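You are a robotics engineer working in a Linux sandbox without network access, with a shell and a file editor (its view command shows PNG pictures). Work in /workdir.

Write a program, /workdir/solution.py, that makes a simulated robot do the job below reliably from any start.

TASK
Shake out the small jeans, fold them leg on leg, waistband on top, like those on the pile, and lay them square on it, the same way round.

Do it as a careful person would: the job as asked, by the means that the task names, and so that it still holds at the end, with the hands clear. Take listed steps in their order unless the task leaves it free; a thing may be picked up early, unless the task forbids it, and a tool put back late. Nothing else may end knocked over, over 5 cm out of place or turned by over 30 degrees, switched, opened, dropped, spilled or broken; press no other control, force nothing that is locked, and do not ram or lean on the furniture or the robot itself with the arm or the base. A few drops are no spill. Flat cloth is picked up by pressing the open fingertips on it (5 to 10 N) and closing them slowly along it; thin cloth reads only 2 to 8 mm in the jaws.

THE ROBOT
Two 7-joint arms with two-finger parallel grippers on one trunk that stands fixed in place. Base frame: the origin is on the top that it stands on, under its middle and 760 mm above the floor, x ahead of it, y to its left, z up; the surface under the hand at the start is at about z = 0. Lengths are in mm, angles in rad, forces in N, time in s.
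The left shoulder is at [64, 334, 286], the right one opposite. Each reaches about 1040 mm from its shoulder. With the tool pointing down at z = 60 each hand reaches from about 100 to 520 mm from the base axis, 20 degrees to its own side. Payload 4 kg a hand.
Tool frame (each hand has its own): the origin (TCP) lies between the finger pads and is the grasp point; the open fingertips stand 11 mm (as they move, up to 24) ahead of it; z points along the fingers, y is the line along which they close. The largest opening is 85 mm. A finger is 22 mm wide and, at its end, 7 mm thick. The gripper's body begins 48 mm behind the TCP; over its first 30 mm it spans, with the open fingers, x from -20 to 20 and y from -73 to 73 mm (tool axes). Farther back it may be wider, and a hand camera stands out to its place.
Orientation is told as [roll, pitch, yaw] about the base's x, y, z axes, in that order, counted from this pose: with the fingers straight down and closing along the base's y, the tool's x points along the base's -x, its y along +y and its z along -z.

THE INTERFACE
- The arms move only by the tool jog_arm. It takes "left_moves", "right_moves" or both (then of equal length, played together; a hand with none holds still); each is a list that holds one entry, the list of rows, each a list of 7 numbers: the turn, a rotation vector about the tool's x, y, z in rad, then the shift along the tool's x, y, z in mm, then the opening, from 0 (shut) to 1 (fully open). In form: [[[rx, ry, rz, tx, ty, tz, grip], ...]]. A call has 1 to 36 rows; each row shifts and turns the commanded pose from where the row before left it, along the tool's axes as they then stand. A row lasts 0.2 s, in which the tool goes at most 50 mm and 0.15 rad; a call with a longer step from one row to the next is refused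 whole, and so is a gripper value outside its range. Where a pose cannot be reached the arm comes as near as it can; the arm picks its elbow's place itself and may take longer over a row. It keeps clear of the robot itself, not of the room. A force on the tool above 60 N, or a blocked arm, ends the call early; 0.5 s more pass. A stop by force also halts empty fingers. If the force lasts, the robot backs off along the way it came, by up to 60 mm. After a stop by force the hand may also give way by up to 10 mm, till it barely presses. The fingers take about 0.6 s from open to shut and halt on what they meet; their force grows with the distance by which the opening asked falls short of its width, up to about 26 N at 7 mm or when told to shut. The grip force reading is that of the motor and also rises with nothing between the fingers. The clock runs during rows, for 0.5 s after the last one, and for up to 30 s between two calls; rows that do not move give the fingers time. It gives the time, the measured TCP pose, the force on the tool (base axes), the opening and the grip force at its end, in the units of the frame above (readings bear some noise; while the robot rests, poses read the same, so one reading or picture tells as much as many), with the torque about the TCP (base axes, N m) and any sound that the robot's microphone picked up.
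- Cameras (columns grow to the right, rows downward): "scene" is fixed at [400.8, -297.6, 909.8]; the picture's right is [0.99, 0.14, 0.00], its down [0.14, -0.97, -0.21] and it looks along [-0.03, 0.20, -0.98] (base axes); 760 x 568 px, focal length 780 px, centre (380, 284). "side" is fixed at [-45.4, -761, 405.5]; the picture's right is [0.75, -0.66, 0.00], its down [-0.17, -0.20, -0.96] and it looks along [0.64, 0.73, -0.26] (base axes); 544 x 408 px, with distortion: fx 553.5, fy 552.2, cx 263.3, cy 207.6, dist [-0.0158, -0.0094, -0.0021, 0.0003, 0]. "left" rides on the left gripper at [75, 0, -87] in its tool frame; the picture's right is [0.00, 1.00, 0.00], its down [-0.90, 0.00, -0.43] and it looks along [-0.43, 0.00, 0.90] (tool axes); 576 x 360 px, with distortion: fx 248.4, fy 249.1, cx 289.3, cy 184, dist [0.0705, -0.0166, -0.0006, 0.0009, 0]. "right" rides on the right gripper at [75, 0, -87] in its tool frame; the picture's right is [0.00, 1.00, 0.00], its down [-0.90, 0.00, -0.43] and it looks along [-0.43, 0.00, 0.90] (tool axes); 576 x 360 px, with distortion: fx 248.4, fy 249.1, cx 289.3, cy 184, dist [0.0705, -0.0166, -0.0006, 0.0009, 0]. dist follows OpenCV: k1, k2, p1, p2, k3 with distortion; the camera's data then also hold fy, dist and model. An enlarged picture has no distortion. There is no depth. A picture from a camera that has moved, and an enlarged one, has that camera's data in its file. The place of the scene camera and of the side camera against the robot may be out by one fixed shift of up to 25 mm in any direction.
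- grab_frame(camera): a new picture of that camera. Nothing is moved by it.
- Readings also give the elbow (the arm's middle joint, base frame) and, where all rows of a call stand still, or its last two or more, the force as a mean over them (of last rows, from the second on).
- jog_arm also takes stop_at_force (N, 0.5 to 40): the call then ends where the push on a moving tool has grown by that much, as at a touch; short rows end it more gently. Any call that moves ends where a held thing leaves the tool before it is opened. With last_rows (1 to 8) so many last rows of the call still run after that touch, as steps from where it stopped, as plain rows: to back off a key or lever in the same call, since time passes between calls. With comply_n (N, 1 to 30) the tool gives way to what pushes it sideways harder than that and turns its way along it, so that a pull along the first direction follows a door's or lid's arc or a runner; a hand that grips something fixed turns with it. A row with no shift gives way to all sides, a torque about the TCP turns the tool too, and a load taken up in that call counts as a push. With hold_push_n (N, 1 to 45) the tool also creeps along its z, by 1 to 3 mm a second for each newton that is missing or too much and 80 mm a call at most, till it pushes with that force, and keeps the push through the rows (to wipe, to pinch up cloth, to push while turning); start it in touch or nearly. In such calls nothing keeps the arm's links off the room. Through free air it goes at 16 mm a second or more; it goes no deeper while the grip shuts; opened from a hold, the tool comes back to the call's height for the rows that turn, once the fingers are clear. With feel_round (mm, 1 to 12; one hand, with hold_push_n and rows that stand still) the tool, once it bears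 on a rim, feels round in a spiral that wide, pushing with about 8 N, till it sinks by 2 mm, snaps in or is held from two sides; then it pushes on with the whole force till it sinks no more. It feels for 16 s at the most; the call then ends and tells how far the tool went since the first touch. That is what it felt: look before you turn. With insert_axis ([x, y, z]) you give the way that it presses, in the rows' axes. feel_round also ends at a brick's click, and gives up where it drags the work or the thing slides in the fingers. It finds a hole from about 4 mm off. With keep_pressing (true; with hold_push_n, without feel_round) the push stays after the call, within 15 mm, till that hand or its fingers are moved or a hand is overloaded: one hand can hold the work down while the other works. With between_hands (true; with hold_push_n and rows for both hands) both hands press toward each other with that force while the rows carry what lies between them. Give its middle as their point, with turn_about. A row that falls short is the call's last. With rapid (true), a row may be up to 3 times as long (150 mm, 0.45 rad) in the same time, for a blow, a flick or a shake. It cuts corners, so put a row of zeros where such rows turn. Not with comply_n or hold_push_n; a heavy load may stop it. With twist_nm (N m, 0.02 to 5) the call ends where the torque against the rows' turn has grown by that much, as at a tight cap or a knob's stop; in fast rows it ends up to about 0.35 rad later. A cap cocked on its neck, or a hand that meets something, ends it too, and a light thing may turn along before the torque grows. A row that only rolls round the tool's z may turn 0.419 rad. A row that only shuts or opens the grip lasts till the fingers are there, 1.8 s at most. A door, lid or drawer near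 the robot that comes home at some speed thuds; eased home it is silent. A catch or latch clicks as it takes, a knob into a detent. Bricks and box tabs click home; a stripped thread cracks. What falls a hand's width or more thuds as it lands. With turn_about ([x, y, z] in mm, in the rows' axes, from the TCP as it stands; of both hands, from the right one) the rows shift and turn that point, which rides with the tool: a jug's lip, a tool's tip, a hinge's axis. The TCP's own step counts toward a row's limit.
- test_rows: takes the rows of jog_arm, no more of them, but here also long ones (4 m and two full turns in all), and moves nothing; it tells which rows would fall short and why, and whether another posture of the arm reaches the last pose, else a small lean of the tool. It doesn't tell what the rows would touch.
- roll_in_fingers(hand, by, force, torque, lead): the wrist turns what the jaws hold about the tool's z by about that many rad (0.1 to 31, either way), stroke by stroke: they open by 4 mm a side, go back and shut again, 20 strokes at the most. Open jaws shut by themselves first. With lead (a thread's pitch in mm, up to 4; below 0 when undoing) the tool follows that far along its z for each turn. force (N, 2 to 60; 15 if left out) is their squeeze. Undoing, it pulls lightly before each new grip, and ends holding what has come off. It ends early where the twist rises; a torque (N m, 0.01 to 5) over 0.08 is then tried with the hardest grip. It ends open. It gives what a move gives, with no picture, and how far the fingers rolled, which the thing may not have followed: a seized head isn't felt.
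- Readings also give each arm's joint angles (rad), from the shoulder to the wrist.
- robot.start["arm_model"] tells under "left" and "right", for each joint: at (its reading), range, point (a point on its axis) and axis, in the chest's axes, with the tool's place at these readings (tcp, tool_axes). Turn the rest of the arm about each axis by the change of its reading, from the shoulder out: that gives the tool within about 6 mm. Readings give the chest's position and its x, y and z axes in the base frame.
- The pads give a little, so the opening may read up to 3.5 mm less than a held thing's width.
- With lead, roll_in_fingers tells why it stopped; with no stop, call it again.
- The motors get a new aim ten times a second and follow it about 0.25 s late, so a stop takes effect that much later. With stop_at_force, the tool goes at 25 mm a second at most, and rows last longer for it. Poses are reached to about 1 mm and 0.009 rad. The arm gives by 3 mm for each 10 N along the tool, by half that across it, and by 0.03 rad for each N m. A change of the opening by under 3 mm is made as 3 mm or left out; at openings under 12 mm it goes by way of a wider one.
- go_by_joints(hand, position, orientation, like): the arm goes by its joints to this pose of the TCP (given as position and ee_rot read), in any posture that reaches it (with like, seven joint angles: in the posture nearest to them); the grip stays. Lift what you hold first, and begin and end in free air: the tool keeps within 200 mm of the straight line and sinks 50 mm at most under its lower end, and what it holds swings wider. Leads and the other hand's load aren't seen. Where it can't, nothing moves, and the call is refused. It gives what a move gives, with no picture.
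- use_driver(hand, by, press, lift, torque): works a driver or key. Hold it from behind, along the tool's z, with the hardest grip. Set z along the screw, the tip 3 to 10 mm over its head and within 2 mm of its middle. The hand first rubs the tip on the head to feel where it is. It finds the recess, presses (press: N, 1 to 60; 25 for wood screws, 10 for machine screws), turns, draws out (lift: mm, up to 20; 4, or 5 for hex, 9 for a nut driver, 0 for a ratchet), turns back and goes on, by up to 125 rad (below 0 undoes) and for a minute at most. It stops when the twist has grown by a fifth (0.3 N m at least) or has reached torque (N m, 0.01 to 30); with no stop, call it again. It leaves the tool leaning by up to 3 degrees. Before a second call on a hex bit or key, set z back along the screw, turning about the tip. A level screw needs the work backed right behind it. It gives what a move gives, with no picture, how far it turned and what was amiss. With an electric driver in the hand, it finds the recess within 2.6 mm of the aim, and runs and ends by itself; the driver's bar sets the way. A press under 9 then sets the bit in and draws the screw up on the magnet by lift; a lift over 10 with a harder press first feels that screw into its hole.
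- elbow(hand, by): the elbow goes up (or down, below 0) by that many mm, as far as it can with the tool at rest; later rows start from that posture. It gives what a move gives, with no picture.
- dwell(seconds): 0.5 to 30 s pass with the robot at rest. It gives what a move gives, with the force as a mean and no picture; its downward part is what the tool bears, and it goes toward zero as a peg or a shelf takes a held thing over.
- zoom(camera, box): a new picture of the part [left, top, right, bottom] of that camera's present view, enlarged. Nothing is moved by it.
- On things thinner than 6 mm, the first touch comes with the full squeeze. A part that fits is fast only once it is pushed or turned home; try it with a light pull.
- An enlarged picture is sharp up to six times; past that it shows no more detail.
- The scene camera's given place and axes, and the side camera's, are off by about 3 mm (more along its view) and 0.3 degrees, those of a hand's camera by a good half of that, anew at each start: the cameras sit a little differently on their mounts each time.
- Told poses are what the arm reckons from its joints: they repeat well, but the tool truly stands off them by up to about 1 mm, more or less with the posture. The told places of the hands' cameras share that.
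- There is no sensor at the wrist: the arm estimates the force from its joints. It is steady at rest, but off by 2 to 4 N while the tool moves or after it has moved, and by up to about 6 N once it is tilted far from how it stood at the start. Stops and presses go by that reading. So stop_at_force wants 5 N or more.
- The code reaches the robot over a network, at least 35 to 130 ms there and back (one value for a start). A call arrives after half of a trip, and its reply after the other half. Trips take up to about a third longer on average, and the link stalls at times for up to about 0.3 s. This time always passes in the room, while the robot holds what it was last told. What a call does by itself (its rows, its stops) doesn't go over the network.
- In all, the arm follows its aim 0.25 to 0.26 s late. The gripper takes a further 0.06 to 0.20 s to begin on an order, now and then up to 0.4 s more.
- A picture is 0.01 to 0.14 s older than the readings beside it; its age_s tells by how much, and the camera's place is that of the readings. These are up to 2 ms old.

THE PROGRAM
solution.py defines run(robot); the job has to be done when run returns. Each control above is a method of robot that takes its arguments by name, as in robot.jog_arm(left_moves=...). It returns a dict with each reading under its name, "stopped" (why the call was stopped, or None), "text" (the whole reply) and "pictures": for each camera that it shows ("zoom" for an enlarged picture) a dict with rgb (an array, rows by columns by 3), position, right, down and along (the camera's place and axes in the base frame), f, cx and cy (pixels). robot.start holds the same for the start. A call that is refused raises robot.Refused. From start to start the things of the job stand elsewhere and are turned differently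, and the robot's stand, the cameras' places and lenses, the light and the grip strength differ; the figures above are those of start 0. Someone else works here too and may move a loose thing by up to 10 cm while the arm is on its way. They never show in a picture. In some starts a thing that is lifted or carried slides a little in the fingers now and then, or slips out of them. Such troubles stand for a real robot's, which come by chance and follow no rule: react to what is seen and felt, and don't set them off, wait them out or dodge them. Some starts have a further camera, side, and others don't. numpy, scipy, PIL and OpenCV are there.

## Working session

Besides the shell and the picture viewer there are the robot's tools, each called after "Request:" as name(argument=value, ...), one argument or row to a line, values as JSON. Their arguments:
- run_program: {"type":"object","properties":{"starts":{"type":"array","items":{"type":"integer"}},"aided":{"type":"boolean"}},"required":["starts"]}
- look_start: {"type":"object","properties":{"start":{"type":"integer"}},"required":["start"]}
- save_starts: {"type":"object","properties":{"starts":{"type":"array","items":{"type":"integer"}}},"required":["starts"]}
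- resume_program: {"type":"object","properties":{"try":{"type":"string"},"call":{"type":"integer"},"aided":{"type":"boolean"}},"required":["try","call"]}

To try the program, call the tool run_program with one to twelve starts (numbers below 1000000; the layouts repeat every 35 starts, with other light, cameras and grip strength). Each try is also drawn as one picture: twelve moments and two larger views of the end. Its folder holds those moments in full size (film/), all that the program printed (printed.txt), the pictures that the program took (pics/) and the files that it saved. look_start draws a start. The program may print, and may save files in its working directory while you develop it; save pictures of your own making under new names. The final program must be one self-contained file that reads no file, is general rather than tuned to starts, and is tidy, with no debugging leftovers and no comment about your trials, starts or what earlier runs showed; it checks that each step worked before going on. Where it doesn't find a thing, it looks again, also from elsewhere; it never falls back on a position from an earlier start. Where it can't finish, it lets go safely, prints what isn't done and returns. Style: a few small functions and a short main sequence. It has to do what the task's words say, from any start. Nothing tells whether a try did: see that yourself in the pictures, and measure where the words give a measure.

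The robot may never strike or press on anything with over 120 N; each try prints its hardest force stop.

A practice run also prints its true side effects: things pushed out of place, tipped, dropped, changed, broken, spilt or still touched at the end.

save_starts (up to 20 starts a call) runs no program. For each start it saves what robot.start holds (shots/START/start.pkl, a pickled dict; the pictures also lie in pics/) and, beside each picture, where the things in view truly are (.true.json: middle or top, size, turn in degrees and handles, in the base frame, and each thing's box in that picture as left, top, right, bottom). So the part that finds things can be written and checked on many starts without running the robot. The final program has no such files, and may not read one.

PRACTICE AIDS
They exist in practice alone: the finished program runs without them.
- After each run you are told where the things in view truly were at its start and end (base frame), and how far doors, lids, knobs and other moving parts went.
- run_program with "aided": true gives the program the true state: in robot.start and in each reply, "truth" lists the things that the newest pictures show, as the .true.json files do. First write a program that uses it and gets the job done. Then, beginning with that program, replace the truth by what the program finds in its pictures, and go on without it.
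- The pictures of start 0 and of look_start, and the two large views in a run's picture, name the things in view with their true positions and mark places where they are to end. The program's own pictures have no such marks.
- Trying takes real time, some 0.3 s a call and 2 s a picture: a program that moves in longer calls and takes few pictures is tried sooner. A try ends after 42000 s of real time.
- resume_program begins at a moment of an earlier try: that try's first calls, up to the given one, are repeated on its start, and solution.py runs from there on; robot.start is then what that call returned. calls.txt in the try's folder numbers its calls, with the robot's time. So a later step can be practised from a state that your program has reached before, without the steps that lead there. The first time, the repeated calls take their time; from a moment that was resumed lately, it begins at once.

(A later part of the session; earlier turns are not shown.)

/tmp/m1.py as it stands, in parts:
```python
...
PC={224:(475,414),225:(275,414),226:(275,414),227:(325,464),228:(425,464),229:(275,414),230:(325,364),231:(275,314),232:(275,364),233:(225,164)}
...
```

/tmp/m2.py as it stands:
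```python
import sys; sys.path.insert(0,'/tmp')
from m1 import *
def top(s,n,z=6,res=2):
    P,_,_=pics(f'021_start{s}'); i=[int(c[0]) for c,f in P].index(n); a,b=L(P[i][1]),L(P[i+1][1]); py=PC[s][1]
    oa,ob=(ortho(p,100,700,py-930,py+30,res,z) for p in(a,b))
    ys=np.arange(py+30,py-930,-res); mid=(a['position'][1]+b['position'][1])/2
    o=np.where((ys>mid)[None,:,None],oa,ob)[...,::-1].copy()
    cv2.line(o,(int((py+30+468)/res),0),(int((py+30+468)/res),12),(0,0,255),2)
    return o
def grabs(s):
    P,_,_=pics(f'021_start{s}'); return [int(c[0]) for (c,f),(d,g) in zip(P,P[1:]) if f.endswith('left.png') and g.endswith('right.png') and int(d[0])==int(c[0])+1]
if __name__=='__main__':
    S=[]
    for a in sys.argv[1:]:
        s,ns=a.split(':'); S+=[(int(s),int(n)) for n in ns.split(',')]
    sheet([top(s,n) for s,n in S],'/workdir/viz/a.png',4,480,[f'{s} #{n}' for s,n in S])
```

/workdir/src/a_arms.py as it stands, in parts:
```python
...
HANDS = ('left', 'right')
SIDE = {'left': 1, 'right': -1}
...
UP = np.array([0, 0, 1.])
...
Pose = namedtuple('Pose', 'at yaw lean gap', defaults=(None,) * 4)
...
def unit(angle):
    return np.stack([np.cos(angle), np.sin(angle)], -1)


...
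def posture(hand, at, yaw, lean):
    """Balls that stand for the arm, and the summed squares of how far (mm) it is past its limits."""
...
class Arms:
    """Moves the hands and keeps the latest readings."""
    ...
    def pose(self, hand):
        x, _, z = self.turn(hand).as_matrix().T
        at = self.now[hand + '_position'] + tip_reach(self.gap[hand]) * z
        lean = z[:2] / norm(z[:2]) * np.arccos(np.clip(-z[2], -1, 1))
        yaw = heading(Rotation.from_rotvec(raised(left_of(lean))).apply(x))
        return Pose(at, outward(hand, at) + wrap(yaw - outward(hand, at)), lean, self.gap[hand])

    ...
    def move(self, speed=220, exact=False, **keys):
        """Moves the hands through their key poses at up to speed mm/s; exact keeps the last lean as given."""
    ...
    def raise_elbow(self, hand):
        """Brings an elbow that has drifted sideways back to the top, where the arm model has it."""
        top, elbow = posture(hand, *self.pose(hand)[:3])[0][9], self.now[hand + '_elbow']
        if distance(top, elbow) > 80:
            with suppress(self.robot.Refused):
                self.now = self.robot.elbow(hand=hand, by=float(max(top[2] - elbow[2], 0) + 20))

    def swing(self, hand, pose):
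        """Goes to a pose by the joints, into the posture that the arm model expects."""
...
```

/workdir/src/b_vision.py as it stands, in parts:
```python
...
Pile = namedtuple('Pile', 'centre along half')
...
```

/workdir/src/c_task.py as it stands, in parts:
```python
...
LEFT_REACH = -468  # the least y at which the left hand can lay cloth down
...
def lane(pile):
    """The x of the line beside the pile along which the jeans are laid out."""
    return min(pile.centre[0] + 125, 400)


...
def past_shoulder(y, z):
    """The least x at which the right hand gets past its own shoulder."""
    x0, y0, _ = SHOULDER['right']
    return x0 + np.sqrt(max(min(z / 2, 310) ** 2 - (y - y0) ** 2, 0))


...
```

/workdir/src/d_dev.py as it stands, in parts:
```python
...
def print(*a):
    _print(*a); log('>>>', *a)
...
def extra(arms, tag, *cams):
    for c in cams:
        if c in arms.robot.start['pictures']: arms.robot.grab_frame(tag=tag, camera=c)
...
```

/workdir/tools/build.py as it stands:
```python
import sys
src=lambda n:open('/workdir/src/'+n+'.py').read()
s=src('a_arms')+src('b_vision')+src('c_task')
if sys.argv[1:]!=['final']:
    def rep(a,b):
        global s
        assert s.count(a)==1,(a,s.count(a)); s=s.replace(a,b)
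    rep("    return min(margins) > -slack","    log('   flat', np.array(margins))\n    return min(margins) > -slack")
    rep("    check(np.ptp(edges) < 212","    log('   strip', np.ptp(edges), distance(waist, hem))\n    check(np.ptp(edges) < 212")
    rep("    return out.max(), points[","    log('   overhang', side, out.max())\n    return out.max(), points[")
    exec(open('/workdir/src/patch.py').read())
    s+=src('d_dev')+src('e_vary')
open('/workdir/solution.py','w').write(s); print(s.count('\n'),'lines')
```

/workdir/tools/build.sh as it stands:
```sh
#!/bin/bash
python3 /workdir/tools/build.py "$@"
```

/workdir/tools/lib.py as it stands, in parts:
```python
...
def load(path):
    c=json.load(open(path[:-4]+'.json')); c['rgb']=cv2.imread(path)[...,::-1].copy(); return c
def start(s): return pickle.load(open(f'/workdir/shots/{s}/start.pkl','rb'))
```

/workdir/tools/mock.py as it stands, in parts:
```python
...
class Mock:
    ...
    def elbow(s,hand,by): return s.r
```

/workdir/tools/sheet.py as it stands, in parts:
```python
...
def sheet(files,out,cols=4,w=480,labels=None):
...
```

View /workdir/viz/a.png

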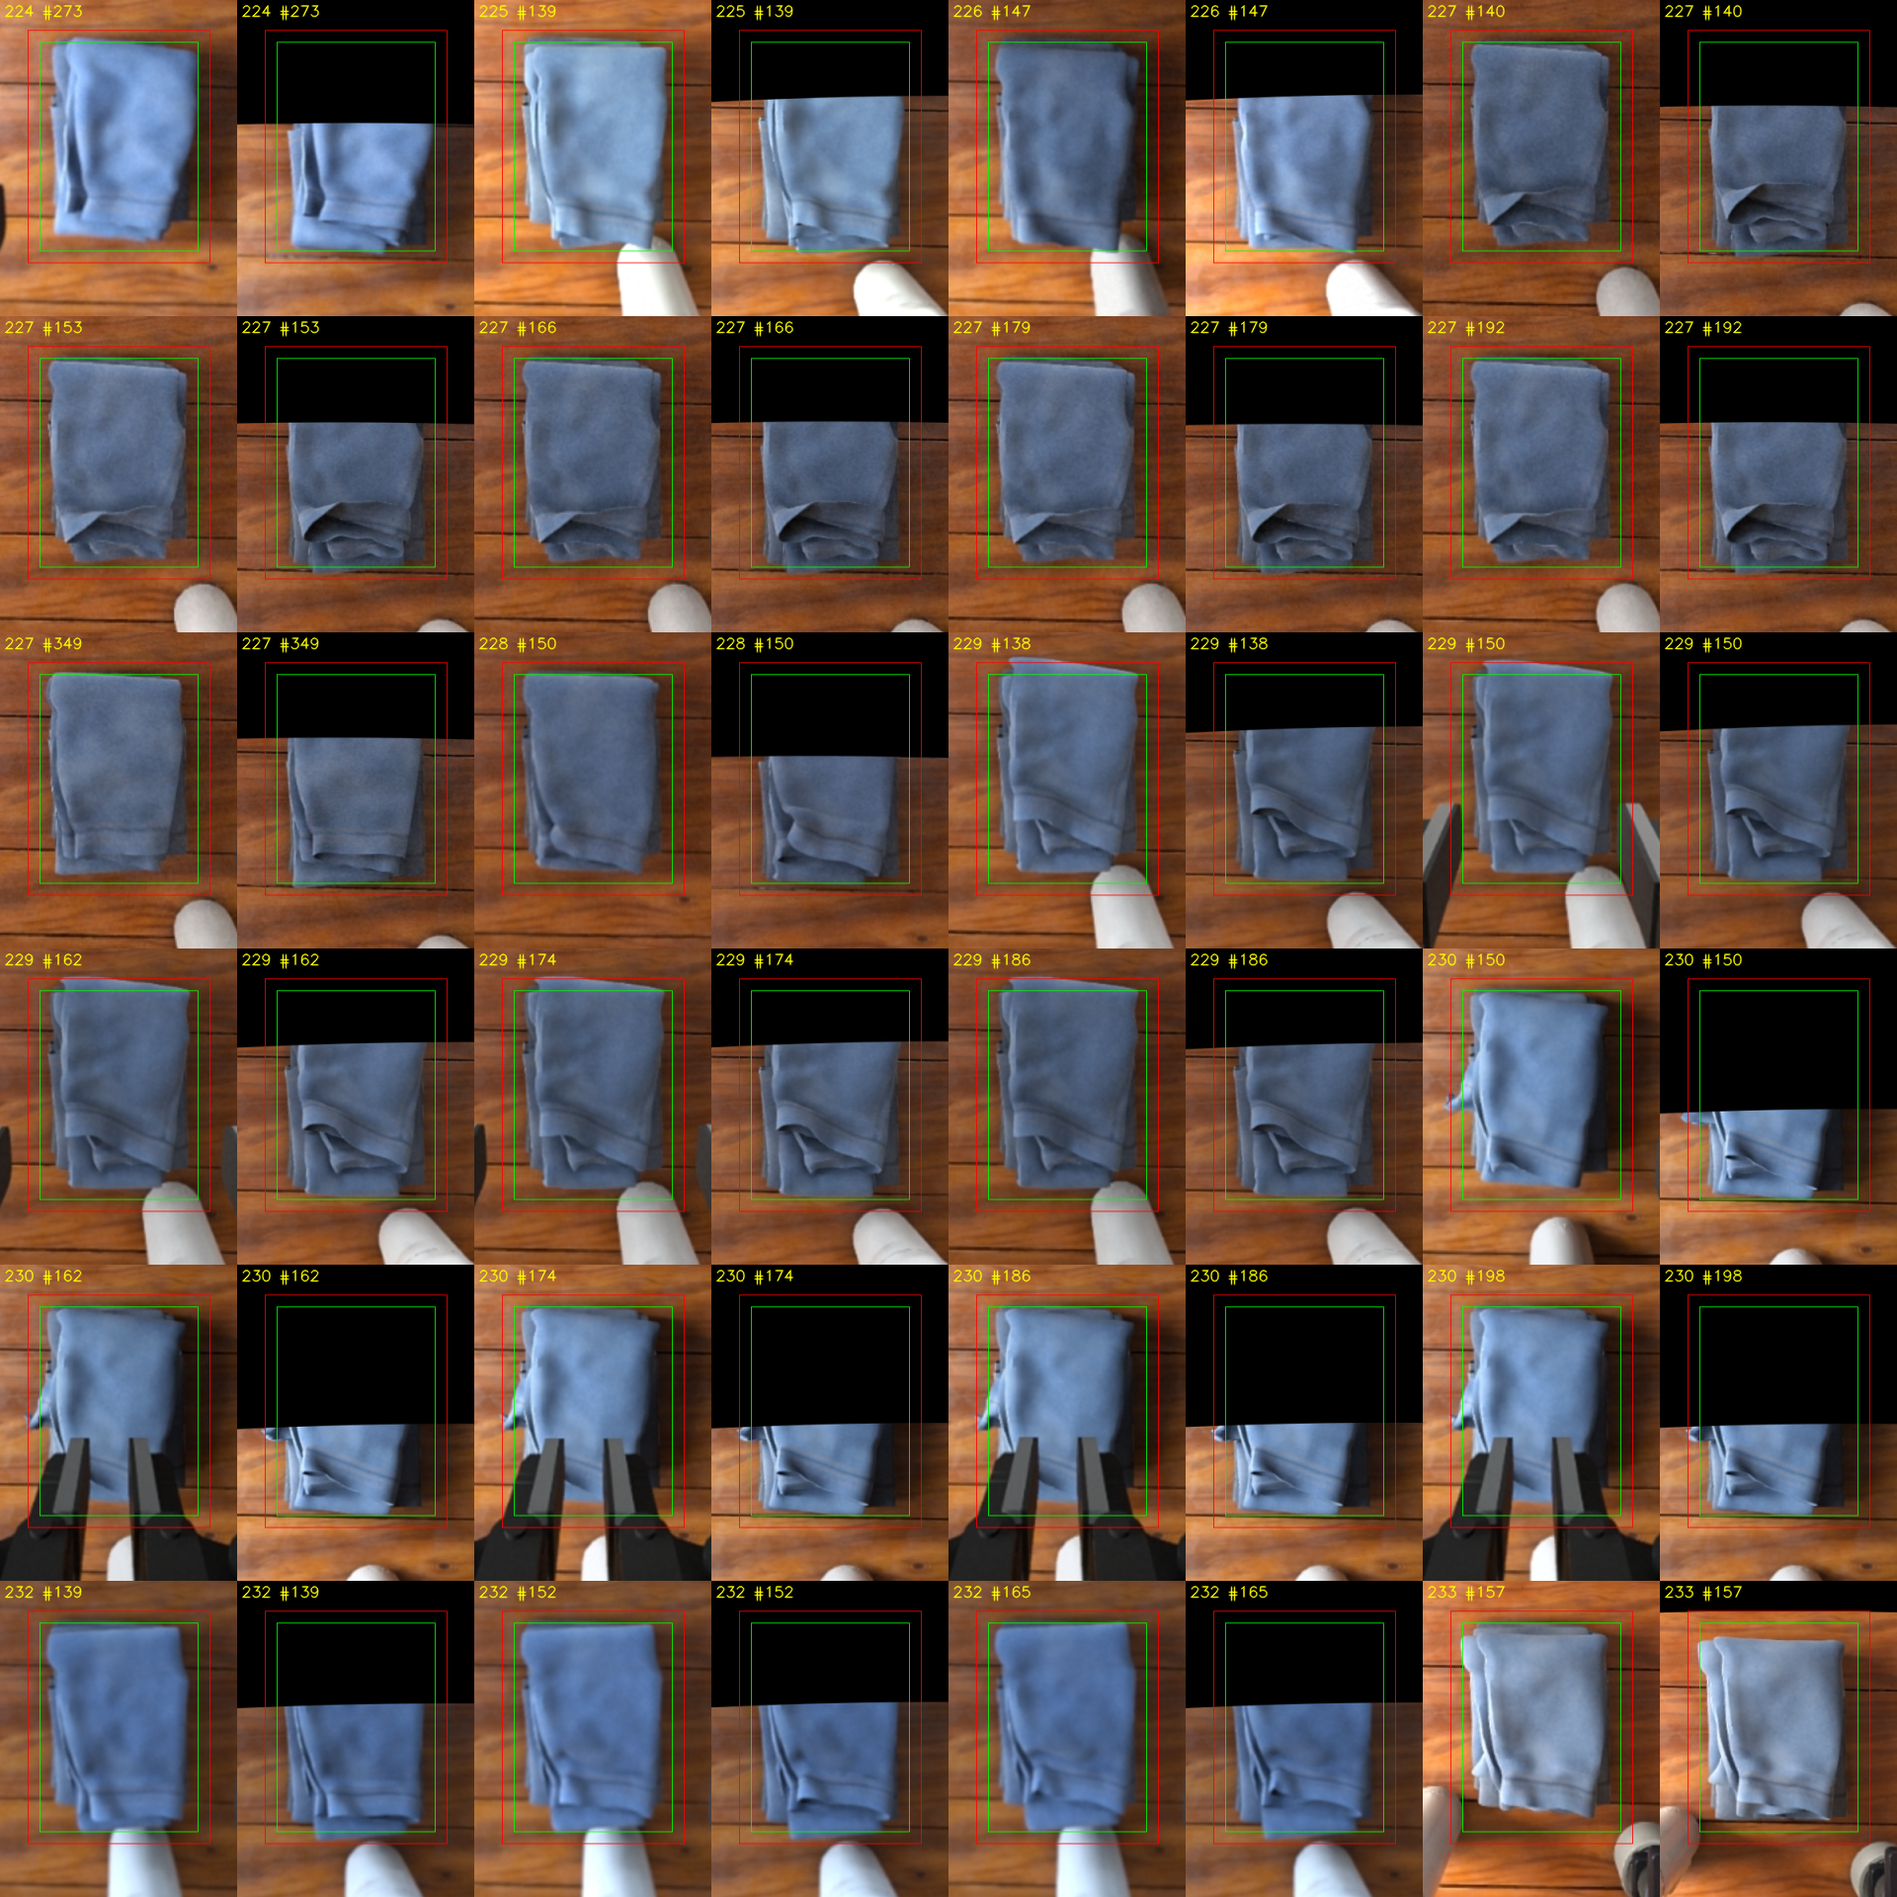

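```bash
cd /workdir; cat tools/mock.py; grep -hE "shake_and_lay" keep/020_start1086/log.txt | sed -E 's/ l:.* r:/ r:/; s/ w[0-9.]+ F\[[^]]*\]//; s/\/[0-9]+\]/]/; s/open_waist.shake_and_lay/o/; s/shake_out.//; s/.shake_and_lay//' | cut -c1-150
```

```text
import sys,copy,numpy as np,json
sys.path.insert(0,'/workdir/tools')
from lib import *; from kin import Arm
class Mock:
    class Refused(Exception): pass
    def __init__(s,n):
        s.start=start(n); s.r=dict(s.start); s.arm={h:Arm(s.start,h) for h in('left','right')}
        s.q={h:np.array(s.start[h+'_joint angles']) for h in s.arm}; s.t=0; s.trace=[]; s.bad=[]; s.gapmin=1e9
        th={}
        for c in s.start['pictures']:
            for t in json.load(open(f'/workdir/shots/{n}/pics/000_{c}.true.json'))['things']: th[tuple(t['centre'])]=t
        s.start['truth']=list(th.values())
    def jog_arm(s,left_moves=None,right_moves=None,rapid=False,**kw):
        r=dict(s.r); k=3 if rapid else 1
        for h,m in(('left',left_moves),('right',right_moves)):
            if not m: continue
            assert len(m[0])<=36
            p=np.array(r[h+'_position']); R=Rot.from_euler('xyz',r[h+'_ee_rot']).as_matrix()@R0; n=len(m[0])
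            for i,row in enumerate(m[0]):
                assert np.linalg.norm(row[3:6])<=50*k+1e-6 and np.linalg.norm(row[:3])<=.15*k+1e-6 and 0<=row[6]<=1,row
                p=p+R@row[3:6]; R=R@Rot.from_rotvec(row[:3]).as_matrix()
                q=s.q[h].copy(); q[2]*=.985
                s.q[h],e=s.arm[h].ik(p,R,q)
                s.trace.append((round(s.t),h,*s.arm[h].fk(s.q[h])[2][3].round()))
                if e>.01: s.bad.append((round(s.t,1),h,i,round(float(e*300)),np.round(s.q[h],1).tolist()))
            r[h+'_position']=p.round(1).tolist(); r[h+'_ee_rot']=Rot.from_matrix(R@R0).as_euler('xyz').tolist()
            r[h+'_elbow']=s.arm[h].fk(s.q[h])[2][3].tolist(); r[h+'_joint angles']=s.q[h].tolist(); r[h+'_grip_width']=round(max(7,row[6]*85),1)
        s.t+=.2*n+.55; r['time_s']=s.t; s.r=r; return r
    def go_by_joints(s,hand,position,orientation,like):
        r=dict(s.r); s.q[hand],e=s.arm[hand].ik(np.array(position),Rot.from_euler('xyz',orientation).as_matrix()@R0,like); assert e<.01
        r[hand+'_elbow']=s.arm[hand].fk(s.q[hand])[2][3].tolist(); r[hand+'_position']=position; r[hand+'_ee_rot']=orientation; r[hand+'_joint angles']=s.q[hand].tolist(); s.t+=3; r['time_s']=s.t; s.r=r; return r
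    def grab_frame(s,camera):
        return {'pictures':{camera:s.start['pictures'][camera]},'truth':[]}
    def dwell(s,seconds): s.t+=seconds; return s.r
    def elbow(s,hand,by): return s.r
#32 [66.2] o.move s0 r:[271,311,722] L[19,59] Y-0 E[41,-166,673] q[-1.6,-0.4,-2.2,0.6,-0.7,1.2,-1.0] 
#33 [73.0] o.sway s0 r:[272,312,721] L[20,59] Y-0 E[48,-173,676] q[-1.6,-0.4,-2.3,0.6,-0.6,1.2,-1.0] 
#34 [77.1] o.flick s0 r:[272,311,721] L[20,59] Y-1 E[48,-173,676] q[-1.6,-0.4,-2.3,0.6,-0.6,1.2,-1.0] 
#35 [79.6] o.move s0 r:[270,255,535] L[12,60] Y0 E[33,-291,704] q[-1.3,-0.1,-2.3,1.5,-0.8,0.6,-0.6] 
#36 [80.8] o.rest s0 r:[270,255,535] L[12,60] Y0 E[33,-291,704] q[-1.3,-0.1,-2.3,1.5,-0.8,0.6,-0.6] 
#37 [83.4] o.move s0 r:[269,254,670] L[9,61] Y-0 E[40,-255,700] q[-1.5,-0.2,-2.3,1.0,-0.7,1.1,-0.8] 
#38 [86.6] o.move s0 r:[270,-117,304] L[-12,25] Y0 E[47,-322,707] q[-1.8,0.0,-2.0,1.9,-0.5,1.4,-0.1] 
#39 [89.6] o.move s1 r:[271,-384,13] L[-8,10] Y-0 E[333,-265,599] q[-3.0,-0.7,-2.2,2.4,-0.9,0.8,1.5] 
#40 [90.9] o.raise_elbow s0 r:[271,-384,13] L[-8,10] Y-0 E[332,-267,601] q[-3.0,-0.7,-2.2,2.4,-0.9,0.8,1.5]  !!right hand out of reach,approached as f
#65 [141.9] o.move s0 r:[270,309,670] L[14,54] Y0 E[43,-147,665] q[-1.6,-0.4,-2.0,0.6,-0.9,1.3,-0.9] 
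#66 [148.4] o.sway s0 r:[271,308,670] L[14,54] Y0 E[50,-156,669] q[-1.6,-0.4,-2.2,0.6,-0.8,1.3,-1.0] 
#67 [151.8] o.flick s0 r:[269,307,673] L[14,54] Y-0 E[46,-157,670] q[-1.6,-0.4,-2.1,0.6,-0.8,1.3,-1.0] 
#68 [154.2] o.move s0 r:[270,256,482] L[9,57] Y-0 E[30,-264,701] q[-1.4,-0.2,-2.2,1.6,-0.9,0.7,-0.4] 
#69 [155.4] o.rest s0 r:[270,256,482] L[9,57] Y-0 E[30,-264,701] q[-1.4,-0.2,-2.2,1.6,-0.9,0.7,-0.4] 
#70 [158.0] o.move s0 r:[270,255,619] L[7,59] Y-0 E[33,-248,698] q[-1.4,-0.2,-2.2,1.2,-0.8,1.1,-0.7] 
#71 [161.8] o.move s0 r:[272,-93,280] L[-10,26] Y0 E[51,-299,706] q[-1.7,-0.1,-1.9,2.0,-0.6,1.3,0.0] 
#72 [164.5] o.move s0 r:[269,-334,13] L[-10,11] Y-0 E[327,-216,591] q[-2.8,-0.7,-2.2,2.4,-1.0,0.8,1.4] 
#73 [166.3] o.raise_elbow s0 r:[269,-334,13] L[-10,11] Y-0 E[305,-275,624] q[-3.0,-0.6,-2.5,2.4,-0.8,0.7,1.2]  !!right hand out of reach,approached as
#98 [223.8] o.move s0 r:[270,310,670] L[14,54] Y0 E[42,-150,666] q[-1.6,-0.4,-2.1,0.6,-0.9,1.3,-0.9] 
#99 [230.7] o.sway s0 r:[271,310,670] L[14,54] Y0 E[48,-158,670] q[-1.6,-0.4,-2.2,0.6,-0.8,1.3,-1.0] 
#100 [234.3] o.flick s0 r:[270,310,670] L[14,54] Y0 E[47,-160,671] q[-1.6,-0.4,-2.2,0.6,-0.8,1.3,-1.0] 
#101 [236.7] o.move s0 r:[270,256,485] L[9,57] Y-0 E[30,-267,701] q[-1.4,-0.2,-2.2,1.6,-0.9,0.7,-0.4] 
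#102 [237.9] o.rest s0 r:[270,255,485] L[9,57] Y-0 E[30,-267,701] q[-1.4,-0.2,-2.2,1.6,-0.9,0.7,-0.4] 
#103 [239.8] o.move s0 r:[270,255,619] L[7,59] Y0 E[33,-248,698] q[-1.4,-0.2,-2.2,1.2,-0.8,1.1,-0.7] 
#104 [243.6] o.move s0 r:[270,-93,281] L[-10,27] Y-0 E[50,-305,706] q[-1.7,-0.0,-1.9,2.0,-0.6,1.3,-0.0] 
#105 [246.1] o.move s0 r:[271,-335,13] L[-10,11] Y0 E[326,-219,593] q[-2.8,-0.7,-2.2,2.4,-1.0,0.8,1.4] 
#106 [247.6] o.raise_elbow s0 r:[270,-335,13] L[-10,11] Y0 E[303,-282,626] q[-3.0,-0.6,-2.5,2.4,-0.8,0.6,1.2]  !!right hand out of reach,approached as
#131 [304.3] o.move s0 r:[267,309,674] L[14,54] Y0 E[43,-151,667] q[-1.6,-0.4,-2.1,0.6,-0.8,1.3,-1.0] 
#132 [310.9] o.sway s0 r:[267,309,673] L[14,54] Y0 E[47,-156,669] q[-1.6,-0.4,-2.2,0.6,-0.8,1.3,-1.0] 
#133 [314.6] o.flick s0 r:[267,308,675] L[14,54] Y0 E[42,-158,670] q[-1.6,-0.4,-2.1,0.6,-0.8,1.3,-1.0] 
#134 [316.4] o.move s0 r:[269,254,484] L[9,57] Y-0 E[28,-268,701] q[-1.3,-0.2,-2.2,1.6,-0.9,0.7,-0.4] 
#135 [317.6] o.rest s0 r:[269,254,484] L[9,57] Y-0 E[28,-267,701] q[-1.3,-0.2,-2.2,1.6,-0.9,0.7,-0.4] 
#136 [319.4] o.move s0 r:[271,255,618] L[7,58] Y-0 E[31,-245,697] q[-1.4,-0.2,-2.1,1.2,-0.8,1.1,-0.7] 
#137 [323.2] o.move s0 r:[271,-90,280] L[-10,27] Y-0 E[50,-297,705] q[-1.7,-0.1,-1.9,2.0,-0.6,1.3,0.0] 
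#138 [326.5] o.move s0 r:[270,-334,12] L[-10,11] Y0 E[327,-215,590] q[-2.8,-0.8,-2.2,2.4,-1.0,0.8,1.4] 
#139 [328.5] o.raise_elbow s0 r:[269,-334,12] L[-10,11] Y0 E[309,-268,619] q[-3.0,-0.6,-2.5,2.4,-0.8,0.7,1.2]  !!right hand out of reach,approached as
#153 [361.5] lay_by_waist.lay_by_waist.move s1 r:[329,309,755] L[7,71] Y0 E[178,-231,677] q[0.7,0.4,-0.5,0.6,-0.3,1.0,-1.1] 
#154 [368.1] lay_by_waist.lay_by_waist.sway s0 r:[329,310,756] L[7,71] Y0 E[184,-232,676] q[0.7,0.4,-0.6,0.6,-0.2,1.0,-1.1] 
#155 [372.2] lay_by_waist.lay_by_waist.flick s0 r:[329,310,755] L[7,72] Y0 E[185,-236,676] q[0.7,0.4,-0.6,0.6,-0.2,1.0,-1.1] 
#156 [373.9] lay_by_waist.lay_by_waist.move s0 r:[328,260,569] L[4,69] Y0 E[152,-323,696] q[0.2,0.2,-0.9,1.4,-0.7,0.6,-0.5] 
#157 [375.1] lay_by_waist.lay_by_waist.rest s0 r:[328,260,570] L[4,69] Y0 E[153,-323,696] q[0.2,0.2,-0.9,1.4,-0.7,0.6,-0.5] 
#158 [377.0] lay_by_waist.lay_by_waist.move s0 r:[329,260,705] L[3,67] Y-0 E[170,-286,690] q[0.4,0.3,-0.7,0.9,-0.4,1.0,-1.0] 
#159 [380.6] lay_by_waist.lay_by_waist.move s1 r:[326,-131,324] L[-6,32] Y-0 E[63,-337,707] q[-0.3,0.0,-0.4,1.9,-0.6,1.3,0.1] 
#160 [383.3] lay_by_waist.lay_by_waist.move s1 r:[328,-415,14] L[8,18] Y-0 E[200,-525,632] q[-0.9,0.6,-0.3,2.4,-0.6,0.3,1.2] 
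#182 [440.6] lay_by_hems.move s1 r:[295,309,785] L[12,73] Y0 E[159,-239,685] q[0.8,0.3,-0.6,0.6,-0.0,1.0,-1.2] 
#183 [447.3] lay_by_hems.sway s0 r:[295,310,785] L[12,73] Y0 E[152,-237,686] q[0.8,0.3,-0.5,0.6,-0.1,1.0,-1.2] 
#184 [450.8] lay_by_hems.flick s0 r:[296,309,784] L[12,73] Y-0 E[151,-239,686] q[0.8,0.3,-0.4,0.6,-0.1,1.0,-1.2] 
#185 [453.2] lay_by_hems.move s0 r:[295,291,601] L[7,70] Y0 E[125,-303,701] q[0.5,0.2,-0.6,1.4,-0.6,0.5,-0.7] 
#186 [454.3] lay_by_hems.rest s0 r:[294,291,601] L[7,70] Y0 E[125,-304,701] q[0.5,0.2,-0.6,1.4,-0.6,0.5,-0.7] 
#187 [456.2] lay_by_hems.move s0 r:[295,292,734] L[5,68] Y-0 E[156,-254,689] q[0.7,0.3,-0.5,0.7,-0.3,1.0,-1.1] 
#188 [460.4] lay_by_hems.move s0 r:[295,-116,339] L[-12,23] Y-0 E[70,-336,706] q[0.0,0.0,-0.3,1.8,-0.4,1.5,-0.2] 
#189 [463.2] lay_by_hems.move s1 r:[295,-416,12] L[-6,7] Y0 E[252,-438,645] q[-0.5,0.6,-0.1,2.3,-0.1,0.4,0.5] 
```

View /workdir/keep/021_start224/film.png

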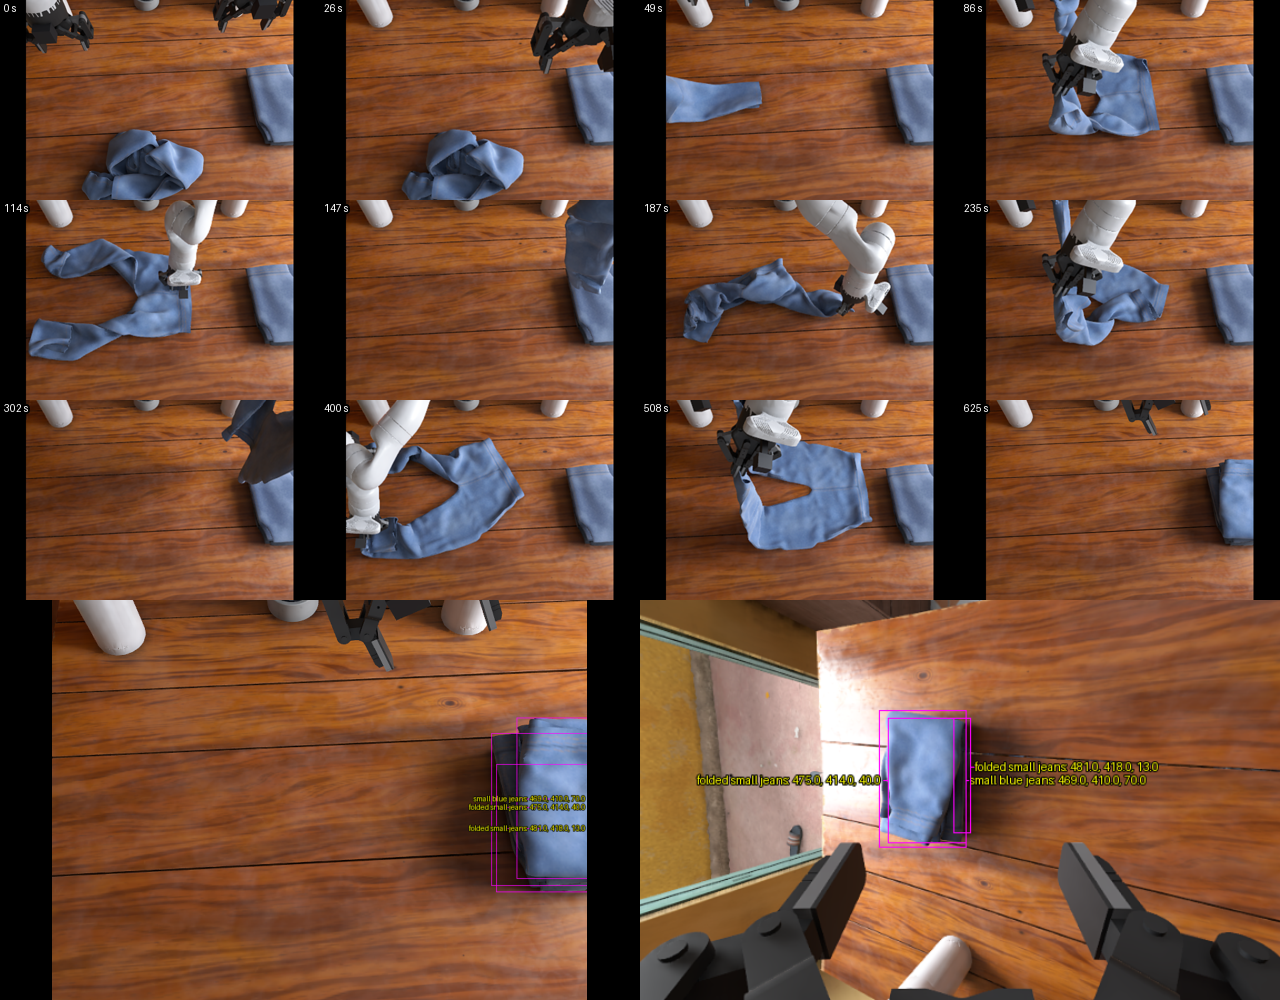

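```bash
cd /workdir; python3 - <<'E'
import sys; sys.path.insert(0,'/tmp')
from m2 import *
g=grabs(231); print(g)
keep=[n for i,n in enumerate(g) if i==0 or n-g[i-1]>4]
sheet([top(231,n) for n in keep],'/workdir/viz/a.png',5,384,[f'231 #{n}' for n in keep])
for s in PC:
    print(s,[(l.split()[0],l.split()[1], round(float(l.split()[1])-float(p.split()[1]),1)) for p,l in zip(open(f'/workdir/keep/021_start{s}/calls.txt').readlines(),open(f'/workdir/keep/021_start{s}/calls.txt').readlines()[1:]) if 'elbow' in l])
E
```

```text
[8, 12, 46, 48, 67, 87, 96, 98, 105, 121, 125, 159, 161, 192, 208, 212, 246, 248, 267, 287, 295, 297, 317, 338, 346, 348, 367]
224 [('39', '89.9', 4.1), ('109', '239.3', 1.3), ('142', '318.9', 1.6), ('175', '402.4', 2.0)]
225 [('39', '97.8', 1.3), ('41', '102.5', 1.8)]
226 [('48', '120.9', 1.3), ('70', '174.2', 1.1)]
227 [('39', '88.6', 3.4), ('41', '93.1', 1.7), ('63', '145.2', 1.3), ('250', '514.9', 1.9), ('272', '574.4', 1.4)]
228 [('40', '93.7', 1.9), ('62', '148.0', 1.2)]
229 [('40', '98.0', 1.5)]
230 [('39', '91.8', 1.2), ('41', '96.5', 1.8)]
231 [('39', '97.9', 2.5), ('41', '102.3', 1.7), ('152', '344.6', 2.5), ('154', '349.0', 1.8), ('239', '557.1', 2.3), ('241', '561.5', 1.7), ('312', '728.0', 1.1), ('332', '782.7', 1.2)]
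232 [('39', '95.5', 1.2), ('41', '100.2', 1.7)]
233 [('89', '217.3', 1.5), ('91', '222.9', 1.5)]
```

View /workdir/viz/a.png

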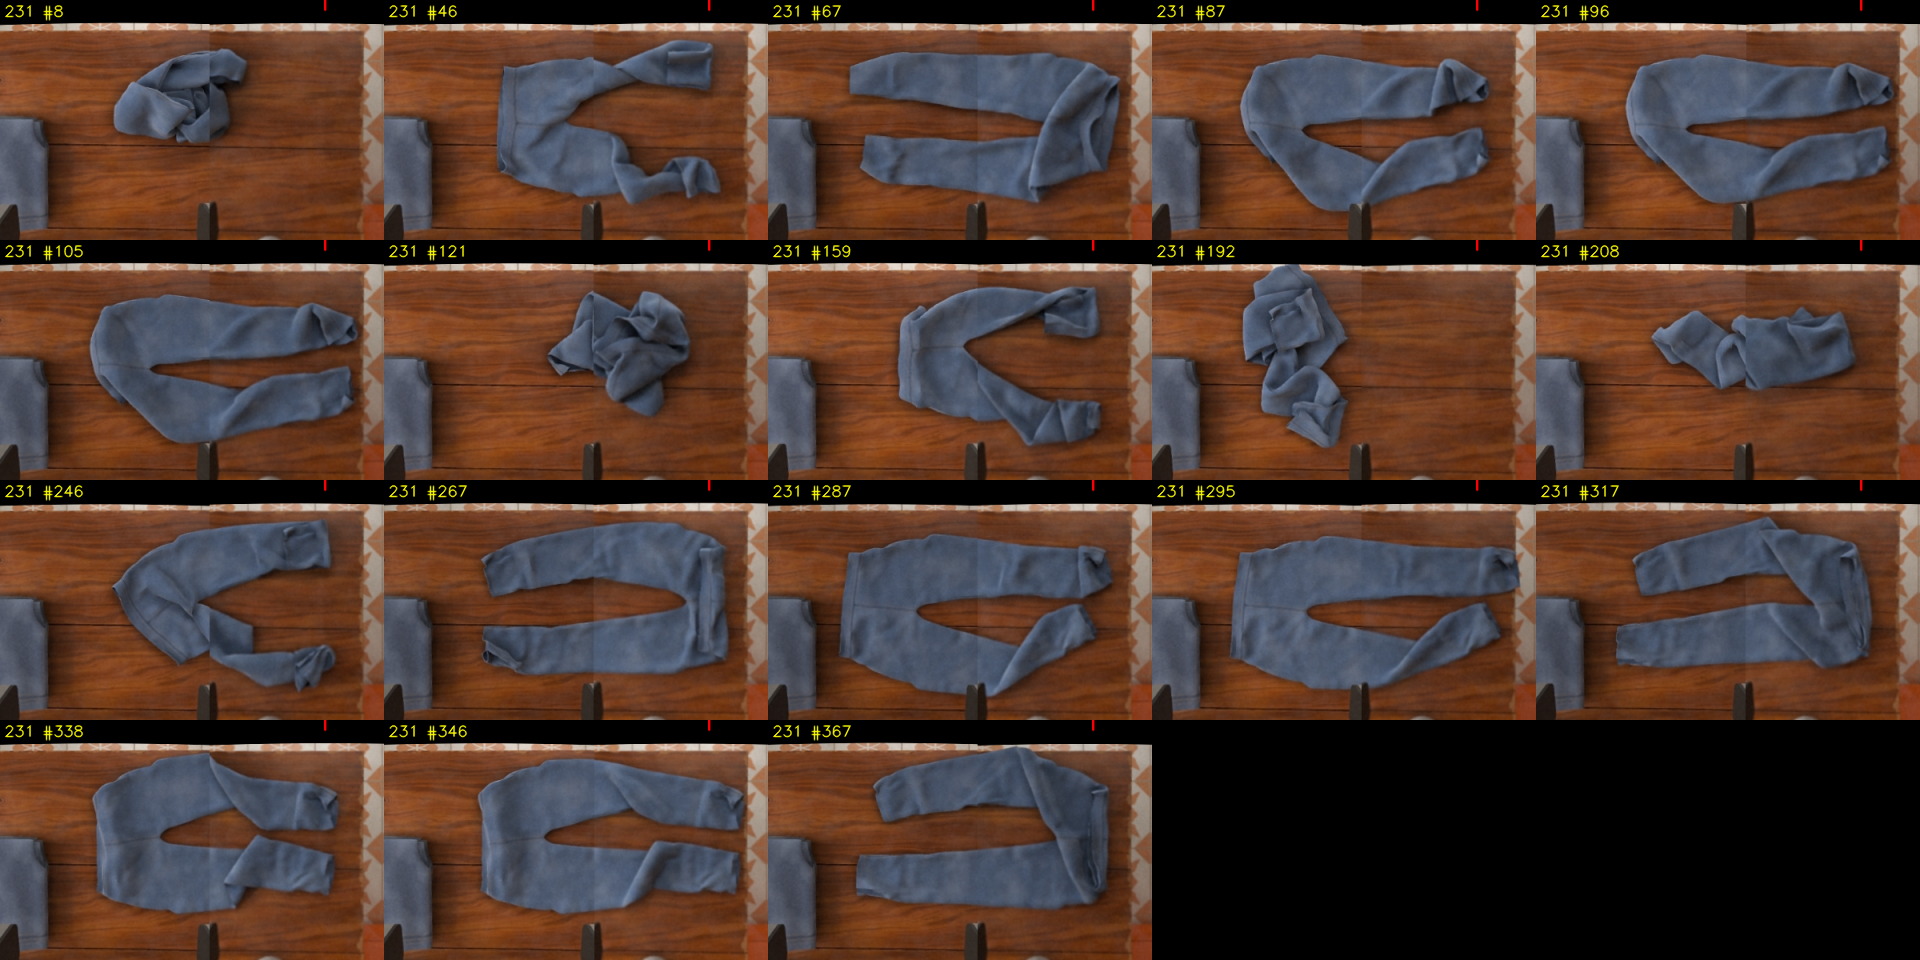

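```bash
cd /workdir; mkdir -p var; cat > src/e_vary.py <<'E'

BATCH, REAL_CAP = 'b22', 1e9
def vary(v): return {}
_play = Arms.play
def chunked(self, paths, **o):
    n = len(next(iter(paths.values())))
    for i in range(0, n, 3): _play(self, {h: p[i:i + 3] for h, p in paths.items()}, **o)
def real_run(robot):
    arms = Arms(robot); arms.gap = {h: 0. for h in HANDS}
    log('start', arms.now['right_elbow'], arms.now['right_joint angles'])
    pile = Pile(np.array([476., 412]), X, np.array([128., 98])); half, length, start, lower = 130, 625, 252, 70
    def along_lane(hand, y, z, tip):
        yaw = np.pi * np.round(arms.pose(hand).yaw / np.pi)
        at = np.array([max(lane(pile), past_shoulder(y, z) + half) + half * SIDE[hand], y, z])
        if hand == 'right':
            return Pose(at, yaw, 1.1 * tip * Y - .35 * (1 - tip) * (z > 100) * X)
        return Pose(at - lower * tip * UP, yaw + .45 * tip, 1.6 * tip * unit(.45 - np.pi / 2))
    def through(speed, *places):
        arms.move(speed, **{h: [along_lane(h, *place) for place in places] for h in HANDS})
    end, top = max(start - length - 15, LEFT_REACH), length
    bend, last = np.array([start - 165, top - 75, .6]), np.array([end + 60, max(length - start + end + 70, 60), 0])
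    through(220, (start - 70, top - 5, .87), bend, (bend + last) / 2 * (1, 1, .5))
    arms.raise_elbow('right')
    Arms.play = chunked
    try: through(220, last, (end, 12, 0))
    except Trouble as t: print(t)
E
tools/build.sh
```

```text
1195 lines
```

Request:
resume_program(
  try="021_start224",
  call=37,
)

```text
start 224: the program ran to its end; ended at 95 s after 5 calls; force stops 0; side effects: kid jeans is still touched; picture: runs/022_start224/film.png
truly, at the start (base frame, mm): small blue jeans middle [650.0, -41.0, 27.0], its own corners (two of the hem, then the upper outer ends) [[646.0, -197.0, 19.0], [709.0, -102.0, 24.0], [730.0, 24.0, 10.0], [651.0, -63.0, 6.0]], the middle of its top edge [650.0, 0.0, 2.0], 26% lying open; folded small jeans middle [475.0, 414.0, 40.0], turned 91.0 degrees; folded small jeans middle [481.0, 418.0, 13.0], turned 89.0 degrees
truly, at the end (base frame, mm): small blue jeans middle [401.0, -149.0, 21.0], its own corners (two of the hem, then the upper outer ends) [[226.0, -326.0, 99.0], [563.0, -251.0, 13.0], [550.0, 103.0, 16.0], [299.0, 117.0, 27.0]], the middle of its top edge [419.0, 122.0, 2.0], 55% lying open
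stopped in row 3 (right hand): the arm was blocked (upper arm on something outside); the commanded pose is now the measured one
```

```bash
cd /workdir; cp -r runs/022_* keep/; cat keep/022_start224/log.txt | sed -E 's/ l:.* r:/ r:/' | cut -c1-230
```

```text
variant 0 {}
start [254.9,-300.0,657.9] [0.22,0.501,-1.761,1.025,0.838,1.086,-1.649]
#1 [85.9/44] move s0 r:[269,-120,304] w7.2 F[-1,-1,-4] L[-11,25] Y-0 E[331,-561,510] q[-0.7,1.0,-2.2,1.9,0.6,1.4,-1.6] 
#2 [90.0/98] raise_elbow s0 r:[270,-120,305] w7.2 F[-1,-2,-4] L[-11,25] Y0 E[326,-560,517] q[-0.7,1.0,-2.2,1.9,0.6,1.4,-1.5]  !!right hand out of reach,approached as far as the arm can:row 1
#3 [91.6/121] move.chunked s1 r:[269,-196,214] w7.2 F[-2,-1,-2] L[-9,18] Y-0 E[308,-610,480] q[-0.8,1.1,-2.1,2.1,0.7,1.4,-1.5] 
#4 [93.5/150] move.chunked s0 r:[270,-274,122] w7.2 F[-1,-1,-2] L[-7,13] Y-0 E[286,-659,420] q[-0.9,1.3,-2.0,2.3,0.9,1.4,-1.5] 
#5 [95.1/176] move.chunked s0 r:[270,-328,61] w7.2 F[-2,-1,-2] L[-8,10] Y0 E[256,-695,361] q[-1.0,1.4,-1.8,2.4,1.1,1.5,-1.4] stopped in row 3 (right hand): the arm was blocked (upper arm on something outside); the c
>>> stopped in row 3 (right hand): the arm was blocked (upper arm on something outside); the commanded pose is now the measured one
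```

```bash
cd /workdir; python3 - <<'E'
s=open('src/e_vary.py').read()
s=s.replace("""    through(220, (start - 70, top - 5, .87), bend, (bend + last) / 2 * (1, 1, .5))
    arms.raise_elbow('right')
""","""    def show(): log('   top', posture('right', *arms.pose('right')[:3])[0][9], 'left top', posture('left', *arms.pose('left')[:3])[0][9], arms.now['text'][:260].replace('\\n', ' | '))
    show()
    for by in (12, 25):
        arms.now = robot.elbow(hand='right', by=by); show()
    try: arms.swing('right', arms.pose('right')); show()
    except robot.Refused: pass
    extra(arms, 'swung', 'scene')
    through(220, (start - 70, top - 5, .87), bend, (bend + last) / 2 * (1, 1, .5)); show()
""")
open('src/e_vary.py','w').write(s)
E
tools/build.sh; python3 - <<'E'
import pickle
s=pickle.load(open('/workdir/shots/14/start.pkl','rb')); m=s['arm_model']['right']
print([j['range'] for j in (m['joints'] if 'joints' in m else m)])
E
```

```text
1201 lines
Traceback (most recent call last):
  File "<stdin>", line 3, in <module>
TypeError: string indices must be integers, not 'str'
```

Request:
resume_program(
  try="021_start224",
  call=37,
)

```text
start 224: the program ran to its end; ended at 98 s after 8 calls; force stops 0; side effects: kid jeans is still touched; picture: runs/023_start224/film.png
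truly, at the start (base frame, mm): small blue jeans middle [650.0, -41.0, 27.0], its own corners (two of the hem, then the upper outer ends) [[646.0, -197.0, 19.0], [709.0, -102.0, 24.0], [730.0, 24.0, 10.0], [651.0, -63.0, 6.0]], the middle of its top edge [650.0, 0.0, 2.0], 26% lying open; folded small jeans middle [475.0, 414.0, 40.0], turned 91.0 degrees; folded small jeans middle [481.0, 418.0, 13.0], turned 89.0 degrees
truly, at the end (base frame, mm): small blue jeans middle [399.0, -181.0, 13.0], its own corners (two of the hem, then the upper outer ends) [[228.0, -384.0, 51.0], [554.0, -294.0, 19.0], [556.0, 65.0, 16.0], [311.0, 123.0, 27.0]], the middle of its top edge [430.0, 108.0, 2.0], 58% lying open
```

```bash
cd /workdir; cp -r runs/023_* keep/; cat keep/023_start224/log.txt | sed -E 's/ l:.* r:/ r:/' | cut -c1-330
```

```text
variant 1 {}
start [254.9,-300.0,657.9] [0.22,0.501,-1.761,1.025,0.838,1.086,-1.649]
   top [84.1,-286.7,704.1] left top [129.7,376.2,698.6] time_s: 82.6 | left_position: [518.5,273.1,603.4] | left_ee_rot: [1.445,0.007,-2.695] | left_wrist_force: [0.5,2.6,-2.9] | left_wrist_torque: [-0.01,0.28,-0.32] | left_grip_width: 4.0 | left_gripper_force: 42.5 | left_joint angles: [-0.796,0.213,-0.253,1.545,-1.
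#1 [83.8/9]  s0 r:[270,252,670] w7.2 F[1,-2,-4] L[10,61] Y0 E[238,-307,666] q[0.2,0.5,-1.7,1.0,0.7,1.0,-1.6] 
   top [83.9,-287.3,704.1] left top [130.3,376.6,698.5] time_s: 83.8 | left_position: [518.6,273.3,603.0] | left_ee_rot: [1.449,0.002,-2.695] | left_wrist_force: [0.5,2.8,-2.6] | left_wrist_torque: [0.04,0.26,-0.36] | left_grip_width: 4.0 | left_gripper_force: 42.7 | left_joint angles: [-0.798,0.215,-0.253,1.546,-1.3
#2 [85.5/23]  s0 r:[271,252,670] w7.2 F[2,-1,-4] L[10,61] Y0 E[187,-316,687] q[0.2,0.3,-1.4,1.0,0.4,1.0,-1.4] 
   top [84.2,-287.0,704.1] left top [130.2,376.6,698.5] time_s: 85.5 | left_position: [518.6,273.2,603.0] | left_ee_rot: [1.449,0.002,-2.695] | left_wrist_force: [0.7,2.8,-2.5] | left_wrist_torque: [0.05,0.27,-0.38] | left_grip_width: 4.0 | left_gripper_force: 43.0 | left_joint angles: [-0.798,0.215,-0.253,1.546,-1.3
#3 [89.9/62] swing s0 r:[271,252,670] w7.2 F[1,0,-5] L[9,61] Y0 E[89,-292,704] q[1.0,0.1,-0.0,1.1,-0.4,1.0,-1.0] 
   top [84.7,-286.4,704.0] left top [130.1,376.5,698.5] time_s: 89.9 | left_position: [518.5,273.2,603.1] | left_ee_rot: [1.449,0.004,-2.695] | left_wrist_force: [0.7,2.9,-2.4] | left_wrist_torque: [0.06,0.27,-0.38] | left_grip_width: 4.0 | left_gripper_force: 42.7 | left_joint angles: [-0.798,0.213,-0.253,1.546,-1.3
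#4 [93.3/92] move s0 r:[267,-121,306] w7.2 F[-1,0,-3] L[-11,25] Y-0 E[45,-346,706] q[0.6,-0.1,0.3,2.0,-0.5,1.3,-0.1] 
   top [42.8,-334.7,706.6] left top [206.0,224.9,666.6] time_s: 93.3 | left_position: [524.1,-106.9,312.5] | left_ee_rot: [0.581,0.218,-3.005] | left_wrist_force: [0.6,2.3,-1.6] | left_wrist_torque: [-0.42,0.2,-0.1] | left_grip_width: 4.0 | left_gripper_force: 42.9 | left_joint angles: [0.361,0.469,-0.398,1.457,-0.12
#5 [94.7/106] move.chunked s1 r:[268,-198,214] w7.2 F[-2,-2,-3] L[-9,18] Y-0 E[63,-335,707] q[0.5,-0.0,0.4,2.2,-0.4,1.1,0.1] 
#6 [96.0/119] move.chunked s0 r:[270,-275,123] w7.2 F[0,-1,-2] L[-7,12] Y0 E[130,-313,700] q[0.3,0.2,0.4,2.4,-0.4,0.8,0.4] 
#7 [97.5/134] move.chunked s0 r:[270,-356,36] w7.2 F[-2,-1,-2] L[-8,10] Y-0 E[251,-339,661] q[-0.0,0.5,0.4,2.4,-0.6,0.5,0.9] 
#8 [98.3/142] move.chunked s0 r:[271,-388,12] w7.2 F[-1,-1,0] L[-8,10] Y-0 E[284,-368,640] q[-0.1,0.6,0.4,2.4,-0.6,0.5,1.0] 
```

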